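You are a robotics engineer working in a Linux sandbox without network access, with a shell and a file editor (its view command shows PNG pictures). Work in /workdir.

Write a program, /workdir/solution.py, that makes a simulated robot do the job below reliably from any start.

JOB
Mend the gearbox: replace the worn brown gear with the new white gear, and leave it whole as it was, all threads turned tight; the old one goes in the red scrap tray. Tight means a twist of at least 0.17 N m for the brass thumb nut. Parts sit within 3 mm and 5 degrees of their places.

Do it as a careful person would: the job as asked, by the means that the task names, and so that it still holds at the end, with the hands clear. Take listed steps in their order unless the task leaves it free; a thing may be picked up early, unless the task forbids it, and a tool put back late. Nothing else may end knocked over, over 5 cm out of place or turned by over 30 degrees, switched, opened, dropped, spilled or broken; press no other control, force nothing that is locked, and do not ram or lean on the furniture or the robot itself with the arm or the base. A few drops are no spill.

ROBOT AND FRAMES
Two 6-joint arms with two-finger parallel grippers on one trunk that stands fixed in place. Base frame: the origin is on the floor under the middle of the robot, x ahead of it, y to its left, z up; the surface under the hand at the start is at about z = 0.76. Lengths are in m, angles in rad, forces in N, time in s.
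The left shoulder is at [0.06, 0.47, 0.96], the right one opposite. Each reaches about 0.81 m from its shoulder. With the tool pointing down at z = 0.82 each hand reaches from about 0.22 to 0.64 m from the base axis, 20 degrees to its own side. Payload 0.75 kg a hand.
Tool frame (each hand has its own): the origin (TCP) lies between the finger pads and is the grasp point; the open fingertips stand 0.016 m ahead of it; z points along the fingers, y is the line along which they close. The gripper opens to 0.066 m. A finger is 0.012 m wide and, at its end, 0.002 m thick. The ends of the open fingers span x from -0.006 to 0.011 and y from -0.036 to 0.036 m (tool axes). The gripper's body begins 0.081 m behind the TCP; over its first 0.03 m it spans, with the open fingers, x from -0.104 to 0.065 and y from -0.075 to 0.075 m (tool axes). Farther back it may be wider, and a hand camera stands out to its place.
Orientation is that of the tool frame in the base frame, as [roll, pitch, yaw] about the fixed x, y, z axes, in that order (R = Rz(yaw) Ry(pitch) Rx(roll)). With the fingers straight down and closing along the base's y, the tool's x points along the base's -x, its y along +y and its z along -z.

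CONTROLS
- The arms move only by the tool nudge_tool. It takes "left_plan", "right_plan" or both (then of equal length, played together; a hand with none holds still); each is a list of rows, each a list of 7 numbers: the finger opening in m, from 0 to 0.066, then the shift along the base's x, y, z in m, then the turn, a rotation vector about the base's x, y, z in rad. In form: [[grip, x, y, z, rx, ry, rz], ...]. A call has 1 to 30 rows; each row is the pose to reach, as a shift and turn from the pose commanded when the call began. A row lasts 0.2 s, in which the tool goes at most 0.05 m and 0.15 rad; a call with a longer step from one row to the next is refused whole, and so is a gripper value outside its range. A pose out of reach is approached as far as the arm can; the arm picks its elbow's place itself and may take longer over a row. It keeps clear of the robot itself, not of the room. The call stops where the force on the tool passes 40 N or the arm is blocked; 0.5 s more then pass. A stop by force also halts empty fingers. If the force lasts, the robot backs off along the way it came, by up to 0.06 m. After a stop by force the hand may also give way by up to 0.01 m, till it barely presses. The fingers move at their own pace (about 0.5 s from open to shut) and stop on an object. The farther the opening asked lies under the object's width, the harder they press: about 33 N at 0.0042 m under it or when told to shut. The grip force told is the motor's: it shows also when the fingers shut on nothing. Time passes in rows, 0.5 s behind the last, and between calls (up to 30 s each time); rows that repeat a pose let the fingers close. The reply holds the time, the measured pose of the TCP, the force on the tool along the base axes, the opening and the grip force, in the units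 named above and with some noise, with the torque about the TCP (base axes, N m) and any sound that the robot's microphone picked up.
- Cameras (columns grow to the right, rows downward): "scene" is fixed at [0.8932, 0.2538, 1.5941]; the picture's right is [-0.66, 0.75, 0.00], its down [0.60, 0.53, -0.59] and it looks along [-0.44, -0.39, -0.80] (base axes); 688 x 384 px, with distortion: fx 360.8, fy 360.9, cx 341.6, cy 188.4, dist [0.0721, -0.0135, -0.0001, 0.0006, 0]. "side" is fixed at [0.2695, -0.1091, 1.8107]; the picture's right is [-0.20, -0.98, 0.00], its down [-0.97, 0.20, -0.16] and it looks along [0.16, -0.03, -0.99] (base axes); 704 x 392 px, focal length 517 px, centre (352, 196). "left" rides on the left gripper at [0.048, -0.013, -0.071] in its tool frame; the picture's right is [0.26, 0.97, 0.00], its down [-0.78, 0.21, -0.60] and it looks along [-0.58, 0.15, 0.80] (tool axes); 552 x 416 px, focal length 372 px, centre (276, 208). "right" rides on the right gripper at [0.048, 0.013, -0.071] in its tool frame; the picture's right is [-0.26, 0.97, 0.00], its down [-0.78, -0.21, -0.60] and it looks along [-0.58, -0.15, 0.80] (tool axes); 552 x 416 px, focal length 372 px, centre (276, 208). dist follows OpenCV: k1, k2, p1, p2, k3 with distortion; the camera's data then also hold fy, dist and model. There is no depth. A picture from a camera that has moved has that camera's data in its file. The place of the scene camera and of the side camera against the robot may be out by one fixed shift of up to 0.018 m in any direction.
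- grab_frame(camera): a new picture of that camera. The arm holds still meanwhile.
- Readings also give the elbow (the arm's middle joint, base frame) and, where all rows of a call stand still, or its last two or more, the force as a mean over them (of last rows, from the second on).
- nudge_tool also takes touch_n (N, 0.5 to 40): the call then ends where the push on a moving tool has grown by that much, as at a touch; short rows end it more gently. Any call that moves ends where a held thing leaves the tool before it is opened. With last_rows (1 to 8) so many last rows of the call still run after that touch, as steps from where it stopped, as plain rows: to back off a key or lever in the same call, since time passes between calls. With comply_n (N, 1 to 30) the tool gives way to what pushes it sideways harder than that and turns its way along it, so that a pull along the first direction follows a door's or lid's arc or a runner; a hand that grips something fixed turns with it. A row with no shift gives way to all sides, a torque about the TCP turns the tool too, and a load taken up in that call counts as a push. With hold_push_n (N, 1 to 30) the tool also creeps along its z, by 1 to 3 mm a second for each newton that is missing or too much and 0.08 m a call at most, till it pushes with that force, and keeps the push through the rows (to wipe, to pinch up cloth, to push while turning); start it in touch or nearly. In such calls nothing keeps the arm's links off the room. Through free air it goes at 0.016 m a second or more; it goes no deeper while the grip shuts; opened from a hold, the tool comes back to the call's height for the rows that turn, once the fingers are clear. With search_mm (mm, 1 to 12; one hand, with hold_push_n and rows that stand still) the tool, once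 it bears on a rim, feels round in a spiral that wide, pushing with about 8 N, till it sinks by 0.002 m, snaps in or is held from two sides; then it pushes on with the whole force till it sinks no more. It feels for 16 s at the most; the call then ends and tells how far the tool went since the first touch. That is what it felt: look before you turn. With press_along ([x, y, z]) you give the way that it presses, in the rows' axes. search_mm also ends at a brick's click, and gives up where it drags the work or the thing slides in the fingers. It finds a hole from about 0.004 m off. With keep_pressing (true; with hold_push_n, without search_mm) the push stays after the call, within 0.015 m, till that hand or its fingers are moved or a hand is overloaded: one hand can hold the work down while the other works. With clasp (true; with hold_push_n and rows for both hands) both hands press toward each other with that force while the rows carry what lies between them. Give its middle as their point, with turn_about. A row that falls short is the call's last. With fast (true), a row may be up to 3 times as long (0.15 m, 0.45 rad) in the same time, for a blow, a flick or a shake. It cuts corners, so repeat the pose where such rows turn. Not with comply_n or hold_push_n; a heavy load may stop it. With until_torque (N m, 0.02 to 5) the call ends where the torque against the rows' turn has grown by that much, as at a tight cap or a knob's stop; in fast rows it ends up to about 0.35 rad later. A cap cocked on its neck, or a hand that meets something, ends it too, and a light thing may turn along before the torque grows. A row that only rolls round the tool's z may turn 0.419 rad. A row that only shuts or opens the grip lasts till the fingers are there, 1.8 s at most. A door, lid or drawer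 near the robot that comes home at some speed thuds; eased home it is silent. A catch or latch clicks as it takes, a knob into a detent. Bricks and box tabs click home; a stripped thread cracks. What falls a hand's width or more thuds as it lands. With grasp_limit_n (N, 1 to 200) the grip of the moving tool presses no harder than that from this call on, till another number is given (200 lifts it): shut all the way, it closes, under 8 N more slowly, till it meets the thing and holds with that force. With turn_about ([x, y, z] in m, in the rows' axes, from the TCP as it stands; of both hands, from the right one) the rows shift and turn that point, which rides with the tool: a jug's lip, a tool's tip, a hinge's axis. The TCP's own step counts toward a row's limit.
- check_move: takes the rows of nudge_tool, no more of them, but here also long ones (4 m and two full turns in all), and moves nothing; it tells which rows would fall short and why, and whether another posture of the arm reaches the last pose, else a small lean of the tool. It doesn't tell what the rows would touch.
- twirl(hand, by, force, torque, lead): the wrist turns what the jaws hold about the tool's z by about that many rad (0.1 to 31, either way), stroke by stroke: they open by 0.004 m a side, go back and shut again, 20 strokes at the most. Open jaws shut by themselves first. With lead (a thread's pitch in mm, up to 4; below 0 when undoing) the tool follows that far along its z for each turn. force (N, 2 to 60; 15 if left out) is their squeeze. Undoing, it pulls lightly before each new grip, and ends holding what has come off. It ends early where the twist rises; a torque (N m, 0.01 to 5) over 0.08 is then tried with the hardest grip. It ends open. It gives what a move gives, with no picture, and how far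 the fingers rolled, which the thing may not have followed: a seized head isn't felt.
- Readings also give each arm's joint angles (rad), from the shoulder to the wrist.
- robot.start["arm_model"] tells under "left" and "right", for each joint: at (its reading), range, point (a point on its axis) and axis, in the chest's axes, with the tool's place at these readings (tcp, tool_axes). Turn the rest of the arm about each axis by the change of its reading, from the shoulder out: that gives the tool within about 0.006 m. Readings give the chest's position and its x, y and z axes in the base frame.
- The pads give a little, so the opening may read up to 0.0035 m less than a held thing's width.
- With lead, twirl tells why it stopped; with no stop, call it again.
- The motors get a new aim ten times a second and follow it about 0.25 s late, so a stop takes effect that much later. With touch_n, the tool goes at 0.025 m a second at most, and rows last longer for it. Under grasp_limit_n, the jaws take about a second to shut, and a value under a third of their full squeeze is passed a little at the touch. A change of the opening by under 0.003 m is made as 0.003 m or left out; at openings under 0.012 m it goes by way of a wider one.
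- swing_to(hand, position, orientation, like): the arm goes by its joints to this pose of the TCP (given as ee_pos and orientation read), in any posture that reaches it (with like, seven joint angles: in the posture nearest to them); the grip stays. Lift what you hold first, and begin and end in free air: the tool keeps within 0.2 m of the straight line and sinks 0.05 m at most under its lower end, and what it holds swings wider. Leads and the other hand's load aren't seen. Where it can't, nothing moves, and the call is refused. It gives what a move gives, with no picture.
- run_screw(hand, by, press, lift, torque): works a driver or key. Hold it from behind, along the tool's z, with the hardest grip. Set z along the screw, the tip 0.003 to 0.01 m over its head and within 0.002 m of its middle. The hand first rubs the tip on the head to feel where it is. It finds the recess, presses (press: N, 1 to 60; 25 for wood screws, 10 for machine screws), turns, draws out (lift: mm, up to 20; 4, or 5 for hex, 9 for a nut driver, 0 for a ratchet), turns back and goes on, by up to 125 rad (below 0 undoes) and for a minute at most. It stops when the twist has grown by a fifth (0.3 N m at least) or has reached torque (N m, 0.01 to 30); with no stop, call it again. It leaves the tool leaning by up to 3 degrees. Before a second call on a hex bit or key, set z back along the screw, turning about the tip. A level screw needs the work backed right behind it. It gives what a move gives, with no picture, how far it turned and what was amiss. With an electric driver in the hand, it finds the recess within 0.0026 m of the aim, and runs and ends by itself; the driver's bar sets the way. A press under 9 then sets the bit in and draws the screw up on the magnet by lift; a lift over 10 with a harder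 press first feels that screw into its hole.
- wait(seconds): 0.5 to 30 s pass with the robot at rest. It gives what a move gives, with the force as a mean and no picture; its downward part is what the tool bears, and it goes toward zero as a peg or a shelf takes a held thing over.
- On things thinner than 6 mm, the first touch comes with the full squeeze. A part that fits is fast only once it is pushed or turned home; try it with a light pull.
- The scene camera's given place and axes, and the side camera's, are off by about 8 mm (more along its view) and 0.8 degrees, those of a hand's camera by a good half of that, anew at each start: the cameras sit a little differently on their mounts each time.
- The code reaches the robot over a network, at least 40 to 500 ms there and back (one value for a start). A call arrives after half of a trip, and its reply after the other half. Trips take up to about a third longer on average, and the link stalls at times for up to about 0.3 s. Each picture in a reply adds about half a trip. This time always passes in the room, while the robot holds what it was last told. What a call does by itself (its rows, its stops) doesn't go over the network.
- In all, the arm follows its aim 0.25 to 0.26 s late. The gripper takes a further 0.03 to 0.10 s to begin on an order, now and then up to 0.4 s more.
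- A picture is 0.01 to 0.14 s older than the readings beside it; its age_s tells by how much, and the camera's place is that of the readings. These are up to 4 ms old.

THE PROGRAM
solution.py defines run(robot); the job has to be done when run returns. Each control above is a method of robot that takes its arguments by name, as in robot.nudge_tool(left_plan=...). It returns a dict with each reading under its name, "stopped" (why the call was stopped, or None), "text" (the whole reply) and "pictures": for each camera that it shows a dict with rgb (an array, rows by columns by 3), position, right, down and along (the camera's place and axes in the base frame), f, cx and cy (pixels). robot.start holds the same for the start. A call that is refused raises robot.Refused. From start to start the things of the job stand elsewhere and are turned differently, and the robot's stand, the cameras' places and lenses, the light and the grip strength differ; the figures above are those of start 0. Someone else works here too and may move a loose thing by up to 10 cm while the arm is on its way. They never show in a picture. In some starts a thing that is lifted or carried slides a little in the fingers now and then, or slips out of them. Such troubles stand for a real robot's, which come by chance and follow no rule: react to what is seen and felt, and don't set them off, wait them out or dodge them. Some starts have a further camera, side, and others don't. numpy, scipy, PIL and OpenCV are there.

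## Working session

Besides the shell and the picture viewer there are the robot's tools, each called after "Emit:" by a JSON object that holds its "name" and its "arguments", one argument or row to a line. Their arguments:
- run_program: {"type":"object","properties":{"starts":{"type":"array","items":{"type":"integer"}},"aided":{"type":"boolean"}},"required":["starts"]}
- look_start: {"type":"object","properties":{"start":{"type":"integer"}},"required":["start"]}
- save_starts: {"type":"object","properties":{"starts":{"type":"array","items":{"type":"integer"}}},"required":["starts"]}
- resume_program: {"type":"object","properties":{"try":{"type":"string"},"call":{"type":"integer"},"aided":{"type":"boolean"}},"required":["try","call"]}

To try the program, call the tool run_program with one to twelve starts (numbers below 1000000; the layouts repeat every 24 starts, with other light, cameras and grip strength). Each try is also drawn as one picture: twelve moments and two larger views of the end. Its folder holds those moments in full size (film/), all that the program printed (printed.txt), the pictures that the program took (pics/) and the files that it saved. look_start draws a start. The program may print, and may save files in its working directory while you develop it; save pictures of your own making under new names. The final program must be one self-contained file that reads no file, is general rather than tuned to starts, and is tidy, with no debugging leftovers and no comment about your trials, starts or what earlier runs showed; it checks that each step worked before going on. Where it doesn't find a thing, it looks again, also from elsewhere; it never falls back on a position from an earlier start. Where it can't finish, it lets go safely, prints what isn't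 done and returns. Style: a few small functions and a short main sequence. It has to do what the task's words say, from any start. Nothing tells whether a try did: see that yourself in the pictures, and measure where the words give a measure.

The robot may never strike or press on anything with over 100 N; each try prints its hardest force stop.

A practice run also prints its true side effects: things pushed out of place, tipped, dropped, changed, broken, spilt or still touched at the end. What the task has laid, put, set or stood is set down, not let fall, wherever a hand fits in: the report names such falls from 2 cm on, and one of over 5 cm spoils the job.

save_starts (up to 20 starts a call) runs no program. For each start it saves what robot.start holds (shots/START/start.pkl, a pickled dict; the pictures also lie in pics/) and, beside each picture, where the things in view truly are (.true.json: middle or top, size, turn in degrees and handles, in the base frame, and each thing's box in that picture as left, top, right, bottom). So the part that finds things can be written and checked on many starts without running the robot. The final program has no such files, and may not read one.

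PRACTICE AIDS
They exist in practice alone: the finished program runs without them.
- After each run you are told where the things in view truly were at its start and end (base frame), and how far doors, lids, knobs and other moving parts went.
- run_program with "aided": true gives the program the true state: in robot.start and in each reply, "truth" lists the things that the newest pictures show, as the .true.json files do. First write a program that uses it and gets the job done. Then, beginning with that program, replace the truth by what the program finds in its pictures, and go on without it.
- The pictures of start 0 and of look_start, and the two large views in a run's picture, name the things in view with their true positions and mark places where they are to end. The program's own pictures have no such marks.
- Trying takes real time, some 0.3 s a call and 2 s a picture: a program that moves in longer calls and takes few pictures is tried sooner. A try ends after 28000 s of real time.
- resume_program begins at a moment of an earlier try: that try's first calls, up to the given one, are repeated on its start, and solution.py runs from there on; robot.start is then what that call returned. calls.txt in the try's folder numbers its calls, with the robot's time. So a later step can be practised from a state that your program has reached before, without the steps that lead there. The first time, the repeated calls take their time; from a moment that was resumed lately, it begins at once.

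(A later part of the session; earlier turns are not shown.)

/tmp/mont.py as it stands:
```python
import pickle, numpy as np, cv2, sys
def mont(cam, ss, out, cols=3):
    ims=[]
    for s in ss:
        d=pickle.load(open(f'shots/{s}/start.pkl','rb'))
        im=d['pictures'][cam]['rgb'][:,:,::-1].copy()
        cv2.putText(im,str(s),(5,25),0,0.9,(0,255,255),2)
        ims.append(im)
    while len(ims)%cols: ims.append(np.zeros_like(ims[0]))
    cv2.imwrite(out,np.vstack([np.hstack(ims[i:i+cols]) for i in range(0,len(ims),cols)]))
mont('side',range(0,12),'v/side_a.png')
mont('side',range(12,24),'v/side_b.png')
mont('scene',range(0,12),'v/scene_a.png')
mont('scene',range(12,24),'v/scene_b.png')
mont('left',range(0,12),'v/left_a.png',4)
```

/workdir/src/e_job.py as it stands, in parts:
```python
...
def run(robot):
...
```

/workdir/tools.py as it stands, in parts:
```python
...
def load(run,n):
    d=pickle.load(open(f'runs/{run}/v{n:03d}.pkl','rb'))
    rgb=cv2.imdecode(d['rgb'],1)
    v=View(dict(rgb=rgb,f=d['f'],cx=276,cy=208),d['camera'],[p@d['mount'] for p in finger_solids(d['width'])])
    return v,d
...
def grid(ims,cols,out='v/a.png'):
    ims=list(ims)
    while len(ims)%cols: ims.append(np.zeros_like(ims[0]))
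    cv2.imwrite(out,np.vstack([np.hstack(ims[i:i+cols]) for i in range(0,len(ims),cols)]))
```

Emit:
{"name": "run_program", "arguments": {
  "starts": [212,213,214,215,216,217,218,219,220,221,222,223]
}}

```text
start 212: the program ran to its end; ended at 1585 s after 808 calls; force stops 0; side effects: none; picture: runs/037_start212/film.png
truly, at the start (base frame, m): motor on its service plate middle [0.483, -0.132, 0.818], turned -98.0 degrees; new white gear middle [0.48, 0.12, 0.779], turned 40.0 degrees; gearbox cover middle [0.477, -0.065, 0.831], turned -98.0 degrees; brass thumb nut middle [0.483, -0.02, 0.855], turned -98.0 degrees; brass thumb nut middle [0.47, -0.111, 0.855], turned -98.0 degrees; pull knob middle [0.476, -0.073, 0.877], turned -98.0 degrees; red scrap tray top [0.318, -0.195, 0.764], turned -82.0 degrees; red scrap tray middle [0.318, -0.195, 0.774], turned -82.0 degrees; service board middle [0.444, 0.22, 0.768], turned -93.0 degrees
truly, at the end (base frame, m): motor on its service plate middle [0.481, -0.132, 0.818], turned -97.0 degrees; new white gear middle [0.473, -0.073, 0.818], turned 38.0 degrees; gearbox cover middle [0.474, -0.065, 0.831], turned -97.0 degrees; brass thumb nut middle [0.48, -0.02, 0.855], turned 98.0 degrees; brass thumb nut middle [0.468, -0.111, 0.855], turned 119.0 degrees; pull knob middle [0.473, -0.073, 0.877], turned -98.0 degrees; red scrap tray top [0.318, -0.195, 0.764], turned -82.0 degrees; test block lid middle [0.573, 0.45, 0.79], turned to -0.0 degrees (shut 0.0, open 100.0); new white capacitor middle [0.531, 0.687, 0.769], turned -70.0 degrees; quick-connect test block middle [0.58, 0.45, 0.781], turned -90.0 degrees; red scrap tray middle [0.318, -0.195, 0.774], turned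 -82.0 degrees; service board middle [0.444, 0.22, 0.768], turned -93.0 degrees; new black capacitor middle [0.603, 0.719, 0.769], turned -20.0 degrees
truly, parts that move: test block lid turns from 0 (shut) to 100 (open) degrees: -0 at the start, -0 to -0 on the way, -0 at the end; meter test key slides from 0 (shut) to 2 (open) mm: -0 at the start, -0 to -0 on the way, -0 at the end; fan head turns from 0 (shut) to 35 (open) degrees: 0.1 at the start, 0.1 to 0.1 on the way, 0.1 at the end; fan rotor turns from 0 (shut) to 360 (open) degrees: -0.1 at the start, -0.1 to -0.1 on the way, -0.1 at the end
The gearbox is mended.

start 213: the program ran to its end; ended at 1403 s after 702 calls; force stops 0; side effects: none; picture: runs/037_start213/film.png
truly, at the start (base frame, m): motor on its service plate middle [0.49, -0.12, 0.818], turned -84.0 degrees; new white gear middle [0.351, 0.236, 0.779], turned 67.0 degrees; gearbox cover middle [0.469, -0.056, 0.831], turned -84.0 degrees; brass thumb nut middle [0.464, -0.011, 0.855], turned -84.0 degrees; brass thumb nut middle [0.474, -0.102, 0.855], turned -84.0 degrees; pull knob middle [0.47, -0.064, 0.877], turned -84.0 degrees; red scrap tray top [0.321, -0.131, 0.764], turned -92.0 degrees; service board middle [0.413, 0.231, 0.768], turned -101.0 degrees; red scrap tray middle [0.321, -0.131, 0.774], turned -92.0 degrees; leaflet middle [0.702, 0.259, 0.893], turned -88.0 degrees
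truly, at the end (base frame, m): motor on its service plate middle [0.486, -0.12, 0.818], turned -82.0 degrees; new white gear middle [0.463, -0.065, 0.818], turned 92.0 degrees; gearbox cover middle [0.462, -0.057, 0.831], turned -82.0 degrees; brass thumb nut middle [0.456, -0.012, 0.855], turned 45.0 degrees; brass thumb nut middle [0.469, -0.103, 0.855], turned 116.0 degrees; pull knob middle [0.464, -0.065, 0.877], turned -82.0 degrees; red scrap tray top [0.321, -0.131, 0.764], turned -92.0 degrees; test block lid middle [0.573, 0.55, 0.79], turned to -0.0 degrees (shut 0.0, open 100.0); quick-connect test block middle [0.58, 0.55, 0.781], turned -90.0 degrees; service board middle [0.413, 0.231, 0.768], turned -101.0 degrees; new white capacitor middle [0.531, 0.787, 0.769], turned -70.0 degrees
truly, parts that move: test block lid turns from 0 (shut) to 100 (open) degrees: -0 at the start, -0 to -0 on the way, -0 at the end; upper loop-side guard clip turns from 0 (shut) to 80 (open) degrees: 80 at the start, 80 to 80 on the way, 80 at the end; fan head turns from 0 (shut) to 35 (open) degrees: 0.1 at the start, 0.1 to 0.1 on the way, 0.1 at the end; fan rotor turns from 0 (shut) to 360 (open) degrees: -0.1 at the start, -0.1 to -0.1 on the way, -0.1 at the end
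The gearbox is mended.

start 214: the program ran to its end; ended at 1341 s after 642 calls; force stops 0; side effects: none; picture: runs/037_start214/film.png
truly, at the start (base frame, m): motor on its service plate middle [0.478, 0.017, 0.818], turned -83.0 degrees; new white gear middle [0.29, 0.352, 0.779], turned 110.0 degrees; gearbox cover middle [0.455, 0.08, 0.831], turned -83.0 degrees; brass thumb nut middle [0.45, 0.126, 0.855], turned -83.0 degrees; brass thumb nut middle [0.461, 0.034, 0.855], turned -83.0 degrees; pull knob middle [0.456, 0.072, 0.877], turned -83.0 degrees; red scrap tray top [0.305, 0.009, 0.764], turned -86.0 degrees; red scrap tray middle [0.305, 0.009, 0.774], turned -86.0 degrees; service board middle [0.4, 0.428, 0.768], turned -80.0 degrees; leaflet middle [0.711, 0.333, 0.893], turned -93.0 degrees
truly, at the end (base frame, m): motor on its service plate middle [0.477, 0.018, 0.818], turned -83.0 degrees; new white gear middle [0.454, 0.073, 0.818], turned 50.0 degrees; gearbox cover middle [0.453, 0.081, 0.831], turned -82.0 degrees; brass thumb nut middle [0.447, 0.127, 0.855], turned 137.0 degrees; brass thumb nut middle [0.459, 0.035, 0.855], turned 50.0 degrees; pull knob middle [0.454, 0.073, 0.877], turned -82.0 degrees; worn brown gear middle [0.307, 0.003, 0.774], turned -60.0 degrees; red scrap tray top [0.305, 0.009, 0.764], turned -86.0 degrees; service board middle [0.4, 0.428, 0.768], turned -80.0 degrees; test block lid middle [0.572, 0.65, 0.79], turned to -0.0 degrees (shut 0.0, open 100.0); quick-connect test block middle [0.58, 0.65, 0.781], turned -90.0 degrees
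truly, parts that move: test block lid turns from 0 (shut) to 100 (open) degrees: -0 at the start, -0 to -0 on the way, -0 at the end; fan head turns from 0 (shut) to 35 (open) degrees: 0.1 at the start, 0.1 to 0.1 on the way, 0.1 at the end; lower loop-side guard clip turns from 0 (shut) to 80 (open) degrees: 80 at the start, 80 to 80 on the way, 80 at the end; meter test key slides from 0 (shut) to 2 (open) mm: -0 at the start, -0 to -0 on the way, -0 at the end
The gearbox is mended.

start 215: the program ran to its end; ended at 1241 s after 688 calls; force stops 0; side effects: none; picture: runs/037_start215/film.png
truly, at the start (base frame, m): motor on its service plate middle [0.484, -0.131, 0.818], turned -98.0 degrees; new white gear middle [0.295, 0.192, 0.776], turned -70.0 degrees; gearbox cover middle [0.479, -0.065, 0.831], turned -98.0 degrees; brass thumb nut middle [0.485, -0.019, 0.855], turned -98.0 degrees; brass thumb nut middle [0.472, -0.11, 0.855], turned -98.0 degrees; pull knob middle [0.477, -0.073, 0.877], turned -98.0 degrees; red scrap tray top [0.319, -0.143, 0.764], turned -89.0 degrees; red scrap tray middle [0.319, -0.143, 0.774], turned -89.0 degrees; service board middle [0.431, 0.201, 0.768], turned -86.0 degrees
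truly, at the end (base frame, m): motor on its service plate middle [0.483, -0.131, 0.818], turned -97.0 degrees; new white gear middle [0.475, -0.072, 0.818], turned -56.0 degrees; gearbox cover middle [0.476, -0.064, 0.831], turned -98.0 degrees; brass thumb nut middle [0.482, -0.019, 0.855], turned 73.0 degrees; brass thumb nut middle [0.47, -0.11, 0.855], turned 129.0 degrees; pull knob middle [0.475, -0.072, 0.877], turned -99.0 degrees; worn brown gear middle [0.322, -0.141, 0.774], turned -139.0 degrees; red scrap tray top [0.319, -0.143, 0.764], turned -89.0 degrees; test block lid middle [0.572, 0.5, 0.79], turned to -0.0 degrees (shut 0.0, open 100.0); quick-connect test block middle [0.58, 0.5, 0.781], turned -90.0 degrees; new white capacitor middle [0.531, 0.737, 0.769], turned -70.0 degrees; service board middle [0.431, 0.201, 0.768], turned -86.0 degrees
truly, parts that move: test block lid turns from 0 (shut) to 100 (open) degrees: -0 at the start, -0 to -0 on the way, -0 at the end; fan head turns from 0 (shut) to 35 (open) degrees: 0.1 at the start, 0.1 to 0.1 on the way, 0.1 at the end; lower loop-side guard clip turns from 0 (shut) to 80 (open) degrees: 80 at the start, 80 to 80 on the way, 80 at the end
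The gearbox is mended.

start 216: the program ran to its end; ended at 1907 s after 1096 calls; force stops 0; side effects: none; picture: runs/037_start216/film.png
truly, at the start (base frame, m): motor on its service plate middle [0.541, -0.184, 0.818], turned -80.0 degrees; new white gear middle [0.459, 0.012, 0.777], turned -117.0 degrees; gearbox cover middle [0.515, -0.123, 0.831], turned -80.0 degrees; brass thumb nut middle [0.507, -0.077, 0.855], turned -80.0 degrees; brass thumb nut middle [0.523, -0.168, 0.855], turned -80.0 degrees; pull knob middle [0.516, -0.13, 0.877], turned -80.0 degrees; red scrap tray top [0.367, -0.267, 0.764], turned -76.0 degrees; red scrap tray middle [0.367, -0.267, 0.774], turned -76.0 degrees; service board middle [0.463, 0.136, 0.768], turned -73.0 degrees
truly, at the end (base frame, m): motor on its service plate middle [0.539, -0.184, 0.818], turned -79.0 degrees; new white gear middle [0.513, -0.131, 0.818], turned -98.0 degrees; clutch collar middle [0.513, -0.131, 0.835], turned -52.0 degrees; gearbox cover middle [0.492, -0.553, 0.775], turned 167.0 degrees; brass thumb nut middle [0.53, -0.437, 0.769], turned 108.0 degrees; brass thumb nut middle [0.367, -0.125, 0.769], turned 129.0 degrees; pull knob middle [0.454, -0.409, 0.773], turned -166.0 degrees; worn brown gear middle [0.369, -0.266, 0.774], turned -159.0 degrees; red scrap tray top [0.367, -0.267, 0.764], turned -76.0 degrees; red scrap tray middle [0.367, -0.267, 0.774], turned -76.0 degrees; new white capacitor middle [0.581, 0.637, 0.769], turned -70.0 degrees; test block lid middle [0.622, 0.4, 0.79], turned to -0.0 degrees (shut 0.0, open 100.0); quick-connect test block middle [0.63, 0.4, 0.781], turned -90.0 degrees; meter test key middle [0.608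, 0.75, 0.798], slid to -0.0 (shut 0.0, open 0.002)
truly, parts that move: test block lid turns from 0 (shut) to 100 (open) degrees: -0 at the start, -0 to -0 on the way, -0 at the end; meter test key slides from 0 (shut) to 2 (open) mm: -0 at the start, -0 to -0 on the way, -0 at the end; upper loop-side guard clip turns from 0 (shut) to 80 (open) degrees: 80 at the start, 80 to 80 on the way, 80 at the end; fan head turns from 0 (shut) to 35 (open) degrees: 0.1 at the start, 0.1 to 0.1 on the way, 0.1 at the end; lower loop-side guard clip turns from 0 (shut) to 80 (open) degrees: 80 at the start, 80 to 80 on the way, 80 at the end; fan tilt joint turns from 0 (shut) to 25 (open) degrees: -0 at the start, -0 to -0 on the way, -0 at the end; meter needle turns from 0 (shut) to 90 (open) degrees: 0 at the start, 0 to 0 on the way, 0 at the end
Setback: something is in the cover's way
Setback: the cover slipped out of the fingers
Setback: the cover can't be found
Setback: the cover can't be found
Setback: the cover can't be found
Setback: the cover can't be found
Setback: the cover can't be found
Setback: the cover can't be found
Setback: the cover can't be found
Stopped because the cover can't be found. Not done: put on cover, put on thumb nut, put on thumb nut, put on knob, withdraw.

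start 217: the program ran to its end; ended at 1275 s after 738 calls; force stops 0; side effects: none; picture: runs/037_start217/film.png
truly, at the start (base frame, m): motor on its service plate middle [0.493, 0.029, 0.818], turned -79.0 degrees; new white gear middle [0.473, 0.279, 0.779], turned 102.0 degrees; gearbox cover middle [0.466, 0.09, 0.831], turned -79.0 degrees; brass thumb nut middle [0.457, 0.135, 0.855], turned -79.0 degrees; brass thumb nut middle [0.475, 0.045, 0.855], turned -79.0 degrees; pull knob middle [0.467, 0.082, 0.877], turned -79.0 degrees; red scrap tray top [0.323, -0.037, 0.764], turned -82.0 degrees; red scrap tray middle [0.323, -0.037, 0.774], turned -82.0 degrees; service board middle [0.412, 0.361, 0.768], turned -71.0 degrees
truly, at the end (base frame, m): motor on its service plate middle [0.49, 0.033, 0.818], turned -78.0 degrees; new white gear middle [0.463, 0.085, 0.818], turned 46.0 degrees; gearbox cover middle [0.461, 0.093, 0.831], turned -78.0 degrees; brass thumb nut middle [0.452, 0.138, 0.855], turned 132.0 degrees; brass thumb nut middle [0.471, 0.048, 0.855], turned 25.0 degrees; pull knob middle [0.463, 0.085, 0.877], turned -78.0 degrees; worn brown gear middle [0.328, -0.038, 0.774], turned -55.0 degrees; red scrap tray top [0.323, -0.037, 0.764], turned -82.0 degrees; service board middle [0.412, 0.361, 0.768], turned -71.0 degrees; test block lid middle [0.572, 0.65, 0.79], turned to -0.0 degrees (shut 0.0, open 100.0); quick-connect test block middle [0.58, 0.65, 0.781], turned -90.0 degrees
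truly, parts that move: test block lid turns from 0 (shut) to 100 (open) degrees: -0 at the start, -0 to -0 on the way, -0 at the end; upper loop-side guard clip turns from 0 (shut) to 80 (open) degrees: 80 at the start, 80 to 80 on the way, 80 at the end; fan head turns from 0 (shut) to 35 (open) degrees: 0.1 at the start, 0.1 to 0.1 on the way, 0.1 at the end; lower loop-side guard clip turns from 0 (shut) to 80 (open) degrees: 80 at the start, 80 to 80 on the way, 80 at the end; fan rotor turns from 0 (shut) to 360 (open) degrees: -0.1 at the start, -0.1 to -0.1 on the way, -0.1 at the end
Setback: the collar is not where it was
The gearbox is mended.

start 218: the program ran to its end; ended at 1316 s after 640 calls; force stops 0; side effects: none; picture: runs/037_start218/film.png
truly, at the start (base frame, m): motor on its service plate middle [0.488, -0.214, 0.818], turned -102.0 degrees; new white gear middle [0.37, 0.162, 0.779], turned 35.0 degrees; gearbox cover middle [0.487, -0.147, 0.831], turned -102.0 degrees; brass thumb nut middle [0.496, -0.102, 0.855], turned -102.0 degrees; brass thumb nut middle [0.477, -0.192, 0.855], turned -102.0 degrees; pull knob middle [0.485, -0.155, 0.877], turned -102.0 degrees; red scrap tray top [0.323, -0.223, 0.764], turned -98.0 degrees; red scrap tray middle [0.323, -0.223, 0.774], turned -98.0 degrees; service board middle [0.408, 0.227, 0.768], turned -84.0 degrees
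truly, at the end (base frame, m): motor on its service plate middle [0.484, -0.213, 0.818], turned -100.0 degrees; new white gear middle [0.479, -0.154, 0.818], turned 35.0 degrees; gearbox cover middle [0.48, -0.146, 0.831], turned -100.0 degrees; brass thumb nut middle [0.488, -0.101, 0.855], turned 102.0 degrees; brass thumb nut middle [0.473, -0.192, 0.855], turned 126.0 degrees; pull knob middle [0.479, -0.154, 0.877], turned -100.0 degrees; worn brown gear middle [0.319, -0.229, 0.774], turned -122.0 degrees; red scrap tray top [0.323, -0.223, 0.764], turned -98.0 degrees; test block lid middle [0.573, 0.45, 0.79], turned to -0.0 degrees (shut 0.0, open 100.0); quick-connect test block middle [0.58, 0.45, 0.781], turned -90.0 degrees; red scrap tray middle [0.323, -0.223, 0.774], turned -98.0 degrees; service board middle [0.408, 0.227, 0.768], turned -84.0 degrees
truly, parts that move: test block lid turns from 0 (shut) to 100 (open) degrees: -0 at the start, -0 to -0 on the way, -0 at the end; meter test key slides from 0 (shut) to 2 (open) mm: -0 at the start, -0 to -0 on the way, -0 at the end; upper loop-side guard clip turns from 0 (shut) to 80 (open) degrees: 80 at the start, 80 to 80 on the way, 80 at the end; fan head turns from 0 (shut) to 35 (open) degrees: 0.1 at the start, 0.1 to 0.1 on the way, 0.1 at the end
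The gearbox is mended.

start 219: the program ran to its end; ended at 1370 s after 777 calls; force stops 0; side effects: none; picture: runs/037_start219/film.png
truly, at the start (base frame, m): motor on its service plate middle [0.5, -0.122, 0.818], turned -85.0 degrees; new white gear middle [0.412, 0.195, 0.779], turned 16.0 degrees; gearbox cover middle [0.479, -0.059, 0.831], turned -85.0 degrees; brass thumb nut middle [0.474, -0.013, 0.855], turned -85.0 degrees; brass thumb nut middle [0.483, -0.105, 0.855], turned -85.0 degrees; pull knob middle [0.479, -0.067, 0.877], turned -85.0 degrees; red scrap tray top [0.32, -0.096, 0.764], turned -86.0 degrees; red scrap tray middle [0.32, -0.096, 0.774], turned -86.0 degrees; service board middle [0.449, 0.286, 0.768], turned -90.0 degrees
truly, at the end (base frame, m): motor on its service plate middle [0.498, -0.122, 0.818], turned -84.0 degrees; new white gear middle [0.477, -0.067, 0.818], turned 34.0 degrees; gearbox cover middle [0.477, -0.058, 0.831], turned -84.0 degrees; brass thumb nut middle [0.472, -0.013, 0.855], turned 38.0 degrees; brass thumb nut middle [0.481, -0.104, 0.855], turned 80.0 degrees; pull knob middle [0.477, -0.066, 0.877], turned -84.0 degrees; worn brown gear middle [0.319, -0.095, 0.774], turned -116.0 degrees; red scrap tray top [0.32, -0.096, 0.764], turned -86.0 degrees; test block lid middle [0.572, 0.55, 0.79], turned to -0.0 degrees (shut 0.0, open 100.0); service board middle [0.449, 0.286, 0.768], turned -90.0 degrees; quick-connect test block middle [0.58, 0.55, 0.781], turned -90.0 degrees; new white capacitor middle [0.531, 0.787, 0.769], turned -70.0 degrees
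truly, parts that move: test block lid turns from 0 (shut) to 100 (open) degrees: -0 at the start, -0 to -0 on the way, -0 at the end; upper loop-side guard clip turns from 0 (shut) to 80 (open) degrees: 80 at the start, 80 to 80 on the way, 80 at the end; fan head turns from 0 (shut) to 35 (open) degrees: 0.1 at the start, 0.1 to 0.1 on the way, 0.1 at the end
The gearbox is mended.

start 220: the program ran to its end; ended at 1287 s after 680 calls; force stops 0; side effects: none; picture: runs/037_start220/film.png
truly, at the start (base frame, m): motor on its service plate middle [0.479, 0.089, 0.818], turned -87.0 degrees; new white gear middle [0.299, 0.371, 0.779], turned -127.0 degrees; gearbox cover middle [0.46, 0.153, 0.831], turned -87.0 degrees; brass thumb nut middle [0.457, 0.199, 0.855], turned -87.0 degrees; brass thumb nut middle [0.463, 0.107, 0.855], turned -87.0 degrees; pull knob middle [0.46, 0.145, 0.877], turned -87.0 degrees; red scrap tray top [0.326, 0.011, 0.764], turned -87.0 degrees; red scrap tray middle [0.326, 0.011, 0.774], turned -87.0 degrees; service board middle [0.402, 0.415, 0.768], turned -78.0 degrees
truly, at the end (base frame, m): motor on its service plate middle [0.478, 0.09, 0.818], turned -87.0 degrees; new white gear middle [0.46, 0.146, 0.818], turned 163.0 degrees; gearbox cover middle [0.459, 0.154, 0.831], turned -87.0 degrees; brass thumb nut middle [0.457, 0.2, 0.855], turned 137.0 degrees; brass thumb nut middle [0.462, 0.108, 0.855], turned 128.0 degrees; pull knob middle [0.46, 0.146, 0.877], turned -86.0 degrees; worn brown gear middle [0.331, 0.01, 0.774], turned -55.0 degrees; red scrap tray top [0.326, 0.011, 0.764], turned -87.0 degrees; service board middle [0.402, 0.415, 0.768], turned -78.0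 degrees
truly, parts that move: test block lid turns from 0 (shut) to 100 (open) degrees: -0 at the start, -0 to -0 on the way, -0 at the end; upper loop-side guard clip turns from 0 (shut) to 80 (open) degrees: 80 at the start, 80 to 80 on the way, 80 at the end; fan head turns from 0 (shut) to 35 (open) degrees: 0.1 at the start, 0.1 to 0.1 on the way, 0.1 at the end
Setback: the cover is not in its place
Setback: the thumb nut is not where it was
The gearbox is mended.

start 221: the program ran to its end; ended at 1591 s after 794 calls; force stops 0; side effects: none; picture: runs/037_start221/film.png
truly, at the start (base frame, m): motor on its service plate middle [0.487, -0.136, 0.818], turned -100.0 degrees; new white gear middle [0.397, 0.061, 0.776], turned 118.0 degrees; gearbox cover middle [0.484, -0.069, 0.831], turned -100.0 degrees; brass thumb nut middle [0.492, -0.024, 0.855], turned -100.0 degrees; brass thumb nut middle [0.476, -0.115, 0.855], turned -100.0 degrees; pull knob middle [0.482, -0.077, 0.877], turned -100.0 degrees; red scrap tray top [0.309, -0.219, 0.764], turned -84.0 degrees; service board middle [0.422, 0.18, 0.768], turned -99.0 degrees; red scrap tray middle [0.309, -0.219, 0.774], turned -84.0 degrees
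truly, at the end (base frame, m): motor on its service plate middle [0.483, -0.135, 0.818], turned -98.0 degrees; new white gear middle [0.475, -0.077, 0.818], turned 142.0 degrees; gearbox cover middle [0.476, -0.068, 0.831], turned -98.0 degrees; brass thumb nut middle [0.483, -0.023, 0.855], turned 50.0 degrees; brass thumb nut middle [0.471, -0.114, 0.855], turned 127.0 degrees; pull knob middle [0.476, -0.077, 0.877], turned -97.0 degrees; worn brown gear middle [0.309, -0.218, 0.774], turned -156.0 degrees; red scrap tray top [0.309, -0.219, 0.764], turned -84.0 degrees; test block lid middle [0.573, 0.45, 0.79], turned to -0.0 degrees (shut 0.0, open 100.0); quick-connect test block middle [0.58, 0.45, 0.781], turned -90.0 degrees; red scrap tray middle [0.309, -0.219, 0.774], turned -84.0 degrees
truly, parts that move: test block lid turns from 0 (shut) to 100 (open) degrees: -0 at the start, -0 to -0 on the way, -0 at the end; meter test key slides from 0 (shut) to 2 (open) mm: -0 at the start, -0 to -0 on the way, -0 at the end; upper loop-side guard clip turns from 0 (shut) to 80 (open) degrees: 80 at the start, 80 to 80 on the way, 80 at the end; fan head turns from 0 (shut) to 35 (open) degrees: 0.1 at the start, 0.1 to 0.1 on the way, 0.1 at the end; fan tilt joint turns from 0 (shut) to 25 (open) degrees: -0 at the start, -0 to -0 on the way, -0 at the end
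Setback: the collar slipped out of the fingers
Setback: the cover is not in its place
Setback: the cover is not in its place
Setback: the cover is not in its place
Setback: the cover slipped out of the fingers
Setback: the cover is not in its place
The gearbox is mended.

start 222: the program ran to its end; ended at 1460 s after 805 calls; force stops 0; side effects: none; picture: runs/037_start222/film.png
truly, at the start (base frame, m): motor on its service plate middle [0.484, -0.091, 0.818], turned -81.0 degrees; new white gear middle [0.442, 0.189, 0.779], turned -130.0 degrees; gearbox cover middle [0.459, -0.029, 0.831], turned -81.0 degrees; brass thumb nut middle [0.451, 0.016, 0.855], turned -81.0 degrees; brass thumb nut middle [0.466, -0.074, 0.855], turned -81.0 degrees; pull knob middle [0.46, -0.037, 0.877], turned -81.0 degrees; red scrap tray top [0.313, -0.139, 0.764], turned -92.0 degrees; red scrap tray middle [0.313, -0.139, 0.774], turned -92.0 degrees; service board middle [0.427, 0.257, 0.768], turned -105.0 degrees; leaflet middle [0.722, 0.124, 0.893], turned -91.0 degrees; upper loop-side guard clip middle [0.783, -0.123, 1.06], turned to 80.0 degrees (shut 0.0, open 80.0); red motor lead middle [0.755, -0.247, 0.832]
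truly, at the end (base frame, m): motor on its service plate middle [0.48, -0.091, 0.818], turned -79.0 degrees; new white gear middle [0.455, -0.038, 0.818], turned -111.0 degrees; gearbox cover middle [0.454, -0.03, 0.831], turned -79.0 degrees; brass thumb nut middle [0.445, 0.015, 0.855], turned 70.0 degrees; brass thumb nut middle [0.462, -0.075, 0.855], turned 91.0 degrees; pull knob middle [0.455, -0.038, 0.877], turned -79.0 degrees; worn brown gear middle [0.314, -0.134, 0.774], turned -138.0 degrees; red scrap tray top [0.313, -0.139, 0.764], turned -92.0 degrees; test block lid middle [0.572, 0.5, 0.79], turned to -0.0 degrees (shut 0.0, open 100.0); quick-connect test block middle [0.58, 0.5, 0.781], turned -90.0 degrees; service board middle [0.427, 0.257, 0.768], turned -105.0 degrees; new white capacitor middle [0.531, 0.737, 0.769], turned -70.0 degrees
truly, parts that move: upper loop-side guard clip turns from 0 (shut) to 80 (open) degrees: 80 at the start, 80 to 80 on the way, 80 at the end; test block lid turns from 0 (shut) to 100 (open) degrees: -0 at the start, -0 to -0 on the way, -0 at the end; fan head turns from 0 (shut) to 35 (open) degrees: 0.1 at the start, 0.1 to 0.1 on the way, 0.1 at the end; lower loop-side guard clip turns from 0 (shut) to 80 (open) degrees: 80 at the start, 80 to 80 on the way, 80 at the end
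Setback: the thumb nut doesn't go on
The gearbox is mended.

start 223: the program ran to its end; ended at 1260 s after 720 calls; force stops 0; side effects: none; picture: runs/037_start223/film.png
truly, at the start (base frame, m): motor on its service plate middle [0.503, 0.08, 0.818], turned -93.0 degrees; new white gear middle [0.388, 0.429, 0.779], turned 147.0 degrees; gearbox cover middle [0.491, 0.145, 0.831], turned -93.0 degrees; brass thumb nut middle [0.494, 0.191, 0.855], turned -93.0 degrees; brass thumb nut middle [0.489, 0.1, 0.855], turned -93.0 degrees; pull knob middle [0.491, 0.137, 0.877], turned -93.0 degrees; red scrap tray top [0.308, 0.101, 0.764], turned -85.0 degrees; red scrap tray middle [0.308, 0.101, 0.774], turned -85.0 degrees; service board middle [0.412, 0.468, 0.768], turned -91.0 degrees
truly, at the end (base frame, m): motor on its service plate middle [0.5, 0.081, 0.818], turned -92.0 degrees; new white gear middle [0.487, 0.138, 0.818], turned 60.0 degrees; gearbox cover middle [0.487, 0.147, 0.831], turned -92.0 degrees; brass thumb nut middle [0.488, 0.192, 0.855], turned 135.0 degrees; brass thumb nut middle [0.486, 0.1, 0.855], turned 93.0 degrees; pull knob middle [0.487, 0.138, 0.877], turned -91.0 degrees; worn brown gear middle [0.31, 0.099, 0.774], turned -42.0 degrees; red scrap tray top [0.308, 0.101, 0.764], turned -85.0 degrees; service board middle [0.412, 0.468, 0.768], turned -91.0 degrees; test block lid middle [0.573, 0.75, 0.79], turned to -0.0 degrees (shut 0.0, open 100.0)
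truly, parts that move: test block lid turns from 0 (shut) to 100 (open) degrees: -0 at the start, -0 to -0 on the way, -0 at the end; upper loop-side guard clip turns from 0 (shut) to 80 (open) degrees: 80 at the start, 80 to 80 on the way, 80 at the end; fan head turns from 0 (shut) to 35 (open) degrees: 0.1 at the start, 0.1 to 0.1 on the way, 0.1 at the end; fan rotor turns from 0 (shut) to 360 (open) degrees: -0.1 at the start, -0.1 to -0.1 on the way, -0.1 at the end
Setback: the thumb nut is not on its stud
The gearbox is mended.
```

```bash
cd /workdir; ls runs/037_start216 runs/037_start216/film; ls runs/037_start216/pics | wc -l; cat runs/037_start216/printed.txt; head -5 runs/037_start216/calls.txt; cat tools.py mont.py
```

```text
runs/037_start216:
calls.txt
film
film.png
pics
printed.txt
solution.py

runs/037_start216/film:
00_0s.png
01_61s.png
02_111s.png
03_188s.png
04_302s.png
05_473s.png
06_651s.png
07_898s.png
08_1109s.png
09_1369s.png
10_1605s.png
11_1907s.png
816
Setback: something is in the cover's way
Setback: the cover slipped out of the fingers
Setback: the cover can't be found
Setback: the cover can't be found
Setback: the cover can't be found
Setback: the cover can't be found
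Setback: the cover can't be found
Setback: the cover can't be found
Setback: the cover can't be found
Stopped because the cover can't be found. Not done: put on cover, put on thumb nut, put on thumb nut, put on knob, withdraw.
1 1.4 s swing_to
2 1.5 s grab_frame
3 4.3 s swing_to
4 4.3 s grab_frame
5 7.8 s nudge_tool
import pickle,cv2,numpy as np
from core import *
np.set_printoptions(precision=2,suppress=True,linewidth=170)
def load(run,n):
    d=pickle.load(open(f'runs/{run}/v{n:03d}.pkl','rb'))
    rgb=cv2.imdecode(d['rgb'],1)
    v=View(dict(rgb=rgb,f=d['f'],cx=276,cy=208),d['camera'],[p@d['mount'] for p in finger_solids(d['width'])])
    return v,d
def zoom(v,shape,P,size=60,k=6,dots=True,centre=None):
    c=v.pixel(apply(inv(v.camera)@P,np.array([centre if centre is not None else (0,0,0.01)])))[0].astype(int)
    pad=np.pad(v.rgb,((200,200),(200,200),(0,0)))
    im=pad[c[1]-size+200:c[1]+size+200,c[0]-size+200:c[0]+size+200,::-1]
    im=cv2.resize(im,None,fx=k,fy=k,interpolation=cv2.INTER_CUBIC)
    if dots:
        pts,spot,normal=v.edges(shape,inv(v.camera)@P)
        found,trust=v.nearest_edges(spot,normal,2)
        good=(abs(((found-spot)*normal).sum(1))<0.8)&(trust>0.3)
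        for u,g in zip(spot,good): cv2.circle(im,tuple((((u-c+size+.5)*k-.5)*16).astype(int)),24,(0,200,0) if g else (255,0,255),-1,cv2.LINE_AA,4)
    return im
def grid(ims,cols,out='v/a.png'):
    ims=list(ims)
    while len(ims)%cols: ims.append(np.zeros_like(ims[0]))
    cv2.imwrite(out,np.vstack([np.hstack(ims[i:i+cols]) for i in range(0,len(ims),cols)]))
import sys, cv2, numpy as np, os
def mont(files,out,cols=3,scale=1.0,rot=False,crop=None):
    ims=[]
    for f in files:
        im=cv2.imread(f)
        if crop: im=im[crop[1]:crop[3],crop[0]:crop[2]]
        if rot: im=im[::-1,::-1].copy()
        im=cv2.resize(im,None,fx=scale,fy=scale,interpolation=cv2.INTER_CUBIC)
        cv2.putText(im,os.path.basename(f)[:-4],(5,18),0,0.6,(0,255,255),2)
        ims.append(im)
    H=max(i.shape[0] for i in ims); W=max(i.shape[1] for i in ims)
    ims=[np.pad(i,((0,H-i.shape[0]),(0,W-i.shape[1]),(0,0))) for i in ims]
    while len(ims)%cols: ims.append(np.zeros_like(ims[0]))
    cv2.imwrite(out,np.vstack([np.hstack(ims[i:i+cols]) for i in range(0,len(ims),cols)]))
if __name__=='__main__':
    mont(sys.argv[4:],sys.argv[1],int(sys.argv[2]),float(sys.argv[3]))
```

View /workdir/runs/037_start216/film.png

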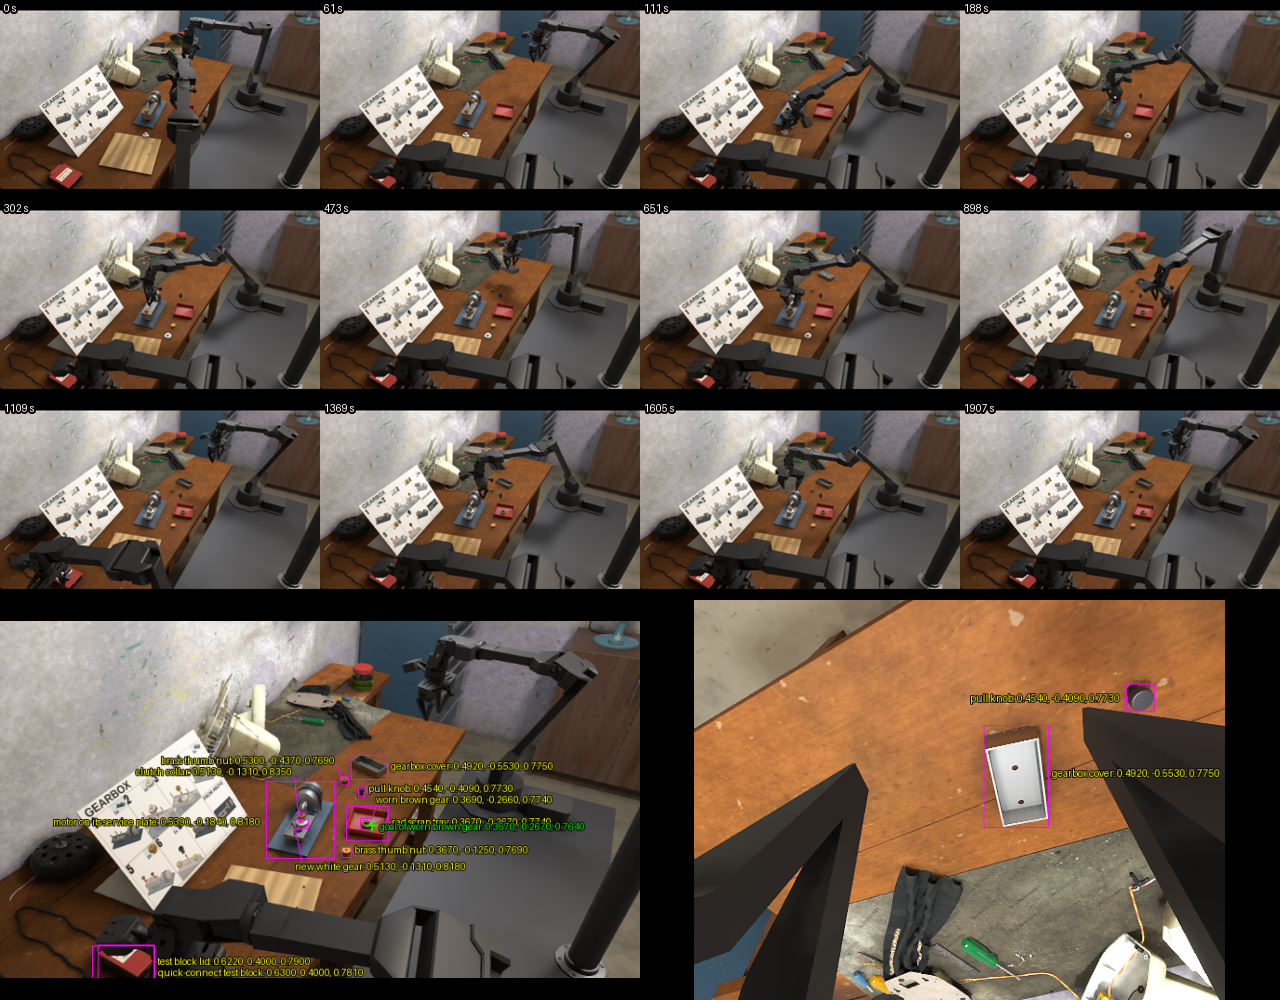

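```bash
cd /workdir; python - <<'EOF'
import cv2,numpy as np
ims=[cv2.imread(f'runs/037_start{s}/film.png')[600:,:640] for s in (212,213)]
cv2.imwrite('v/a.png',np.hstack(ims))
EOF
cat /tmp/seen.py; for s in 74 75 93; do grep -n "DROP\|slipped" runs/036_start$s/log.txt; ls runs/036_start$s/v*.pkl | wc -l; done
```

```text
import sys; sys.path.insert(0,'/workdir')
from tools import *
import glob,re
run,name=sys.argv[1:3]; first=int(sys.argv[3]); n=int(sys.argv[4]) if len(sys.argv)>4 else 6
L=open(f'runs/{run}/log.txt').read()
fs=sorted(glob.glob(f'runs/{run}/v*.pkl')); last=None
for f in fs[::-1]:
    t=[x for x in pickle.load(open(f,'rb'))['truth'] or [] if name in x['name']]
    if t: last=t[-1]; break
print({k:v for k,v in last.items() if k!='box'})
c=np.array(last['centre']); rows=[]
for k in range(first,len(fs)+1):
    v,d=load(run,k); p=apply(inv(v.camera),c[None]); u=v.pixel(p)[0]
    if v.shows(p)[0]:
        m=re.findall(r'p%d t\d+\] +spot (.*)'%k,L); rows.append((k,u,norm(p),m,v))
for k,u,dist,m,v in rows[:14]: print(k,u.round(),'%.2f'%dist,m)
ims=[]
for k,u,dist,m,v in sorted(rows,key=lambda r:r[2])[:n]:
    im=zoom(v,GEAR,shift(*c),100,2,dots=False,centre=(0,0,0)); cv2.putText(im,'%s p%d'%(run[9:],k),(5,20),0,.6,(0,255,255),2); ims.append(im)
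if ims: pickle.dump(ims,open(f'/tmp/seen_{run}.pkl','wb'))
2:[0 p0 t0] DROPS {10, 12}
402:[364 p116 t706] DROP cover step 10 at [ 399. -410.  937.] G [276. -38.  94.]
403:[365 p116 t707] Setback: the cover slipped out of the fingers
332
2:[0 p0 t0] DROPS {10, 12}
433:[369 p114 t692] DROP cover step 10 at [ 449. -155.  935.] G [ 99. -29.  93.]
434:[370 p114 t694] Setback: the cover slipped out of the fingers
375
2:[0 p0 t0] DROPS {8, 9}
357:[326 p94 t640] DROP new gear step 8 at [418. -44. 946.] G [-19. -47. 104.]
358:[327 p94 t641] Setback: the new gear slipped out of the fingers
451:[431 p137 t934] DROP collar step 9 at [ 394. -157.  934.] G [ 90. -83.  93.]
452:[432 p137 t935] Setback: the collar slipped out of the fingers
522:[488 p159 t1032] Setback: the cover slipped out of the fingers
403
```

View /workdir/v/a.png

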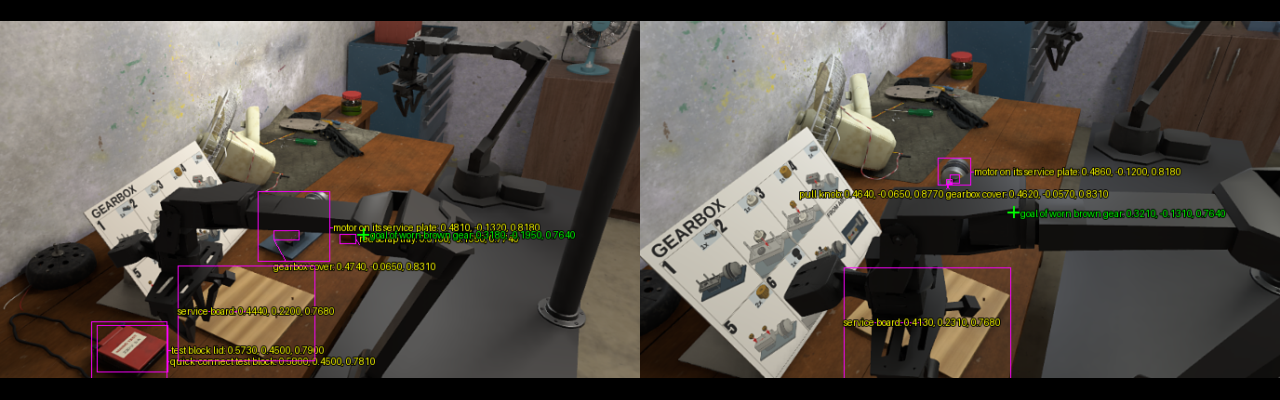

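```bash
cd /workdir; ls runs/037_start212/pics | tail -4; f=$(ls runs/037_start212/pics/*.json | tail -1); cat $f | head -c 600; cat > /tmp/lastseen.py <<'EOF'
import sys,glob,json,cv2,numpy as np
def last(run,c,n=2,size=90):
    out=[]
    for f in sorted(glob.glob(f'/workdir/runs/{run}/pics/*.json'),key=lambda f:int(f.split('/')[-1].split('_')[0]))[::-1]:
        if 'true' in f or not ('left' in f or 'right' in f): continue
        d=json.load(open(f)); p=np.array(c)-d['position']; x,y,z=[p@np.array(d[k]) for k in ('right','down','along')]
        if z<.03: continue
        u,v=x/z*d['f']+d['cx'],y/z*d['f']+d['cy']
        if 30<u<520 and 25<v<280 and not (v>120 and (abs(u-276)>70)):
            im=np.pad(cv2.imread(f.replace('.json','.png')),((size,size),(size,size),(0,0)))[int(v):int(v)+2*size,int(u):int(u)+2*size]
            im=cv2.resize(im,(300,300)); cv2.putText(im,run[9:]+' '+f.split('/')[-1][:-5],(5,20),0,.6,(0,255,255),2); out.append(im)
            if len(out)==n: break
    return out
if __name__=='__main__':
    a=sys.argv[1:]; ims=[]
    while a: ims+=last(a[0],list(map(float,a[1:4]))); a=a[4:]
    while len(ims)%4: ims.append(ims[0]*0)
    cv2.imwrite('/workdir/v/a.png',np.vstack([np.hstack(ims[i:i+4]) for i in range(0,len(ims),4)]))
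EOF
python /tmp/lastseen.py 037_start212 0.318 -0.195 0.774 037_start213 0.321 -0.131 0.774
```

```text
858_right.json
858_right.png
865_right.json
865_right.png
{"position": [0.4493, -0.1076, 0.9999], "right": [-0.909, 0.4143, -0.0457], "down": [0.3177, 0.7599, 0.5671], "along": [0.2698, 0.5009, -0.8224], "f": 371.5, "cx": 276.0, "cy": 208.0, "age_s": 0.025}
```

View /workdir/v/a.png

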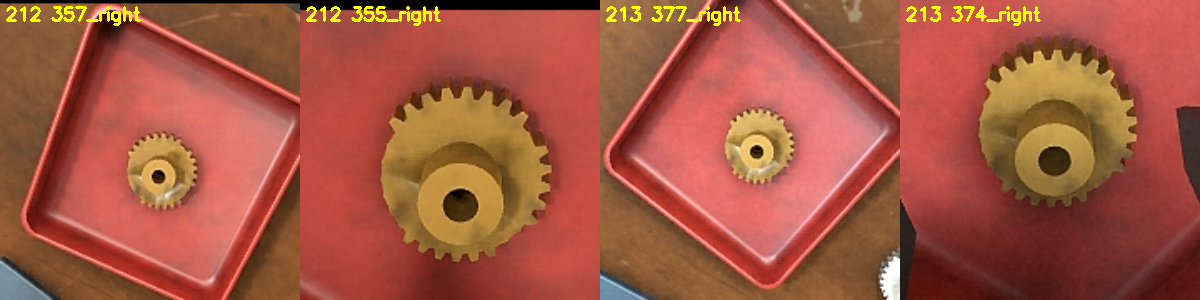

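```bash
cd /workdir; python /tmp/seen.py 036_start74 cover 117 4; python /tmp/seen.py 036_start75 cover 115 4; python /tmp/seen.py 036_start93 cover 160 4; python - <<'EOF'
import pickle
from tools import *
grid(sum([pickle.load(open(f'/tmp/seen_036_start{s}.pkl','rb')) for s in (74,75,93)],[]),4)
EOF
```

```text
{'name': 'gearbox cover', 'centre': [0.372, -0.352, 0.781], 'size': [0.115, 0.056, 0.03], 'yaw': -159.0, 'tilt': 174, 'foot_top_z': [0.76, 0.802]}
119 [361.  68.] 0.26 []
122 [228. 136.] 0.27 ['cover 0.02 at [ 439.3 -161.2  847.7] tilt 63.2']
123 [347. 206.] 0.30 ['cover 0.19 at [ 317.9 -337.3  822.8] tilt 7.7']
140 [174. 172.] 0.29 []
143 [328.  59.] 0.25 []
155 [360.  65.] 0.26 []
158 [226. 142.] 0.27 []
159 [342. 202.] 0.30 ['cover 0.24 at [ 317.9 -337.5  822.6] tilt 3.5']
175 [ 97. 135.] 0.30 []
177 [256.  50.] 0.24 []
181 [347. 198.] 0.30 ['cover 0.18 at [ 301.8 -315.8  819.6] tilt 22.2']
191 [362.  65.] 0.25 []
194 [228. 138.] 0.27 []
195 [345. 204.] 0.30 ['cover 0.21 at [ 337.9 -311.   820.1] tilt 1.5']
{'name': 'gearbox cover', 'centre': [0.409, -0.136, 0.775], 'size': [0.115, 0.056, 0.03], 'yaw': -85.0, 'tilt': 180, 'foot_top_z': [0.76, 0.79]}
117 [331.  84.] 0.25 ['cover 0.27 at [427.6 -71.7 858.2] tilt 63.9']
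121 [180.  78.] 0.26 ['cover 0.25 at [436.8 -64.4 831.5] tilt 40.7']
122 [246. 184.] 0.30 ['cover 0.14 at [420.  -68.5 846.7] tilt 54.3']
123 [402. 173.] 0.30 ['cover 0.02 at [429.7 -70.8 847.1] tilt 64.6']
124 [479.  27.] 0.28 []
130 [ 62. 131.] 0.30 []
134 [254.  85.] 0.25 ['cover 0.33 at [428.2 -71.9 844.3] tilt 52.3']
137 [263. 256.] 0.33 []
154 [332.  80.] 0.25 ['cover 0.21 at [443.5 -80.3 838.4] tilt 53.7']
158 [183.  77.] 0.26 ['cover 0.26 at [436.6 -66.3 830.3] tilt 43.4']
159 [247. 184.] 0.30 ['cover 0.14 at [467.3 -59.5 819. ] tilt 43.8']
160 [399. 175.] 0.30 ['cover 0.03 at [424.6 -84.5 854.5] tilt 64.4']
161 [476.  26.] 0.28 []
169 [192.  52.] 0.25 ['cover 0.38 at [440.7 -65.5 832.2] tilt 39.4']
{'name': 'gearbox cover', 'centre': [0.399, -0.205, 0.775], 'size': [0.115, 0.056, 0.03], 'yaw': -96.0, 'tilt': 180, 'foot_top_z': [0.76, 0.79]}
162 [334.  11.] 0.24 ['cover 0.13 at [ 338.9 -140.8  821.7] tilt 16.1']
165 [182.  28.] 0.25 ['cover 0.38 at [435.3 -75.6 831.4] tilt 46.6']
166 [268. 151.] 0.28 ['cover 0.06 at [426.9 -74.2 844.4] tilt 63.9']
167 [416. 112.] 0.28 []
178 [166.  22.] 0.26 ['cover 0.32 at [434.1 -75.  833.2] tilt 46.8']
181 [213. 212.] 0.31 []
184 [382. 114.] 0.27 []
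198 [337.  13.] 0.25 ['cover 0.15 at [ 399.  -147.1  826. ] tilt 16.0']
201 [182.  27.] 0.25 ['cover 0.38 at [434.3 -76.5 833.4] tilt 47.4']
202 [265. 155.] 0.28 ['cover 0.01 at [453.4 -82.8 837.2] tilt 43.3']
203 [417. 110.] 0.28 []
219 [329. 113.] 0.26 []
221 [352. 244.] 0.35 ['cover 0.16 at [ 293.5 -281.3  882.6] tilt 25.5']
234 [332.  13.] 0.25 ['cover 0.10 at [ 338.5 -151.4  830.9] tilt 18.7']
```

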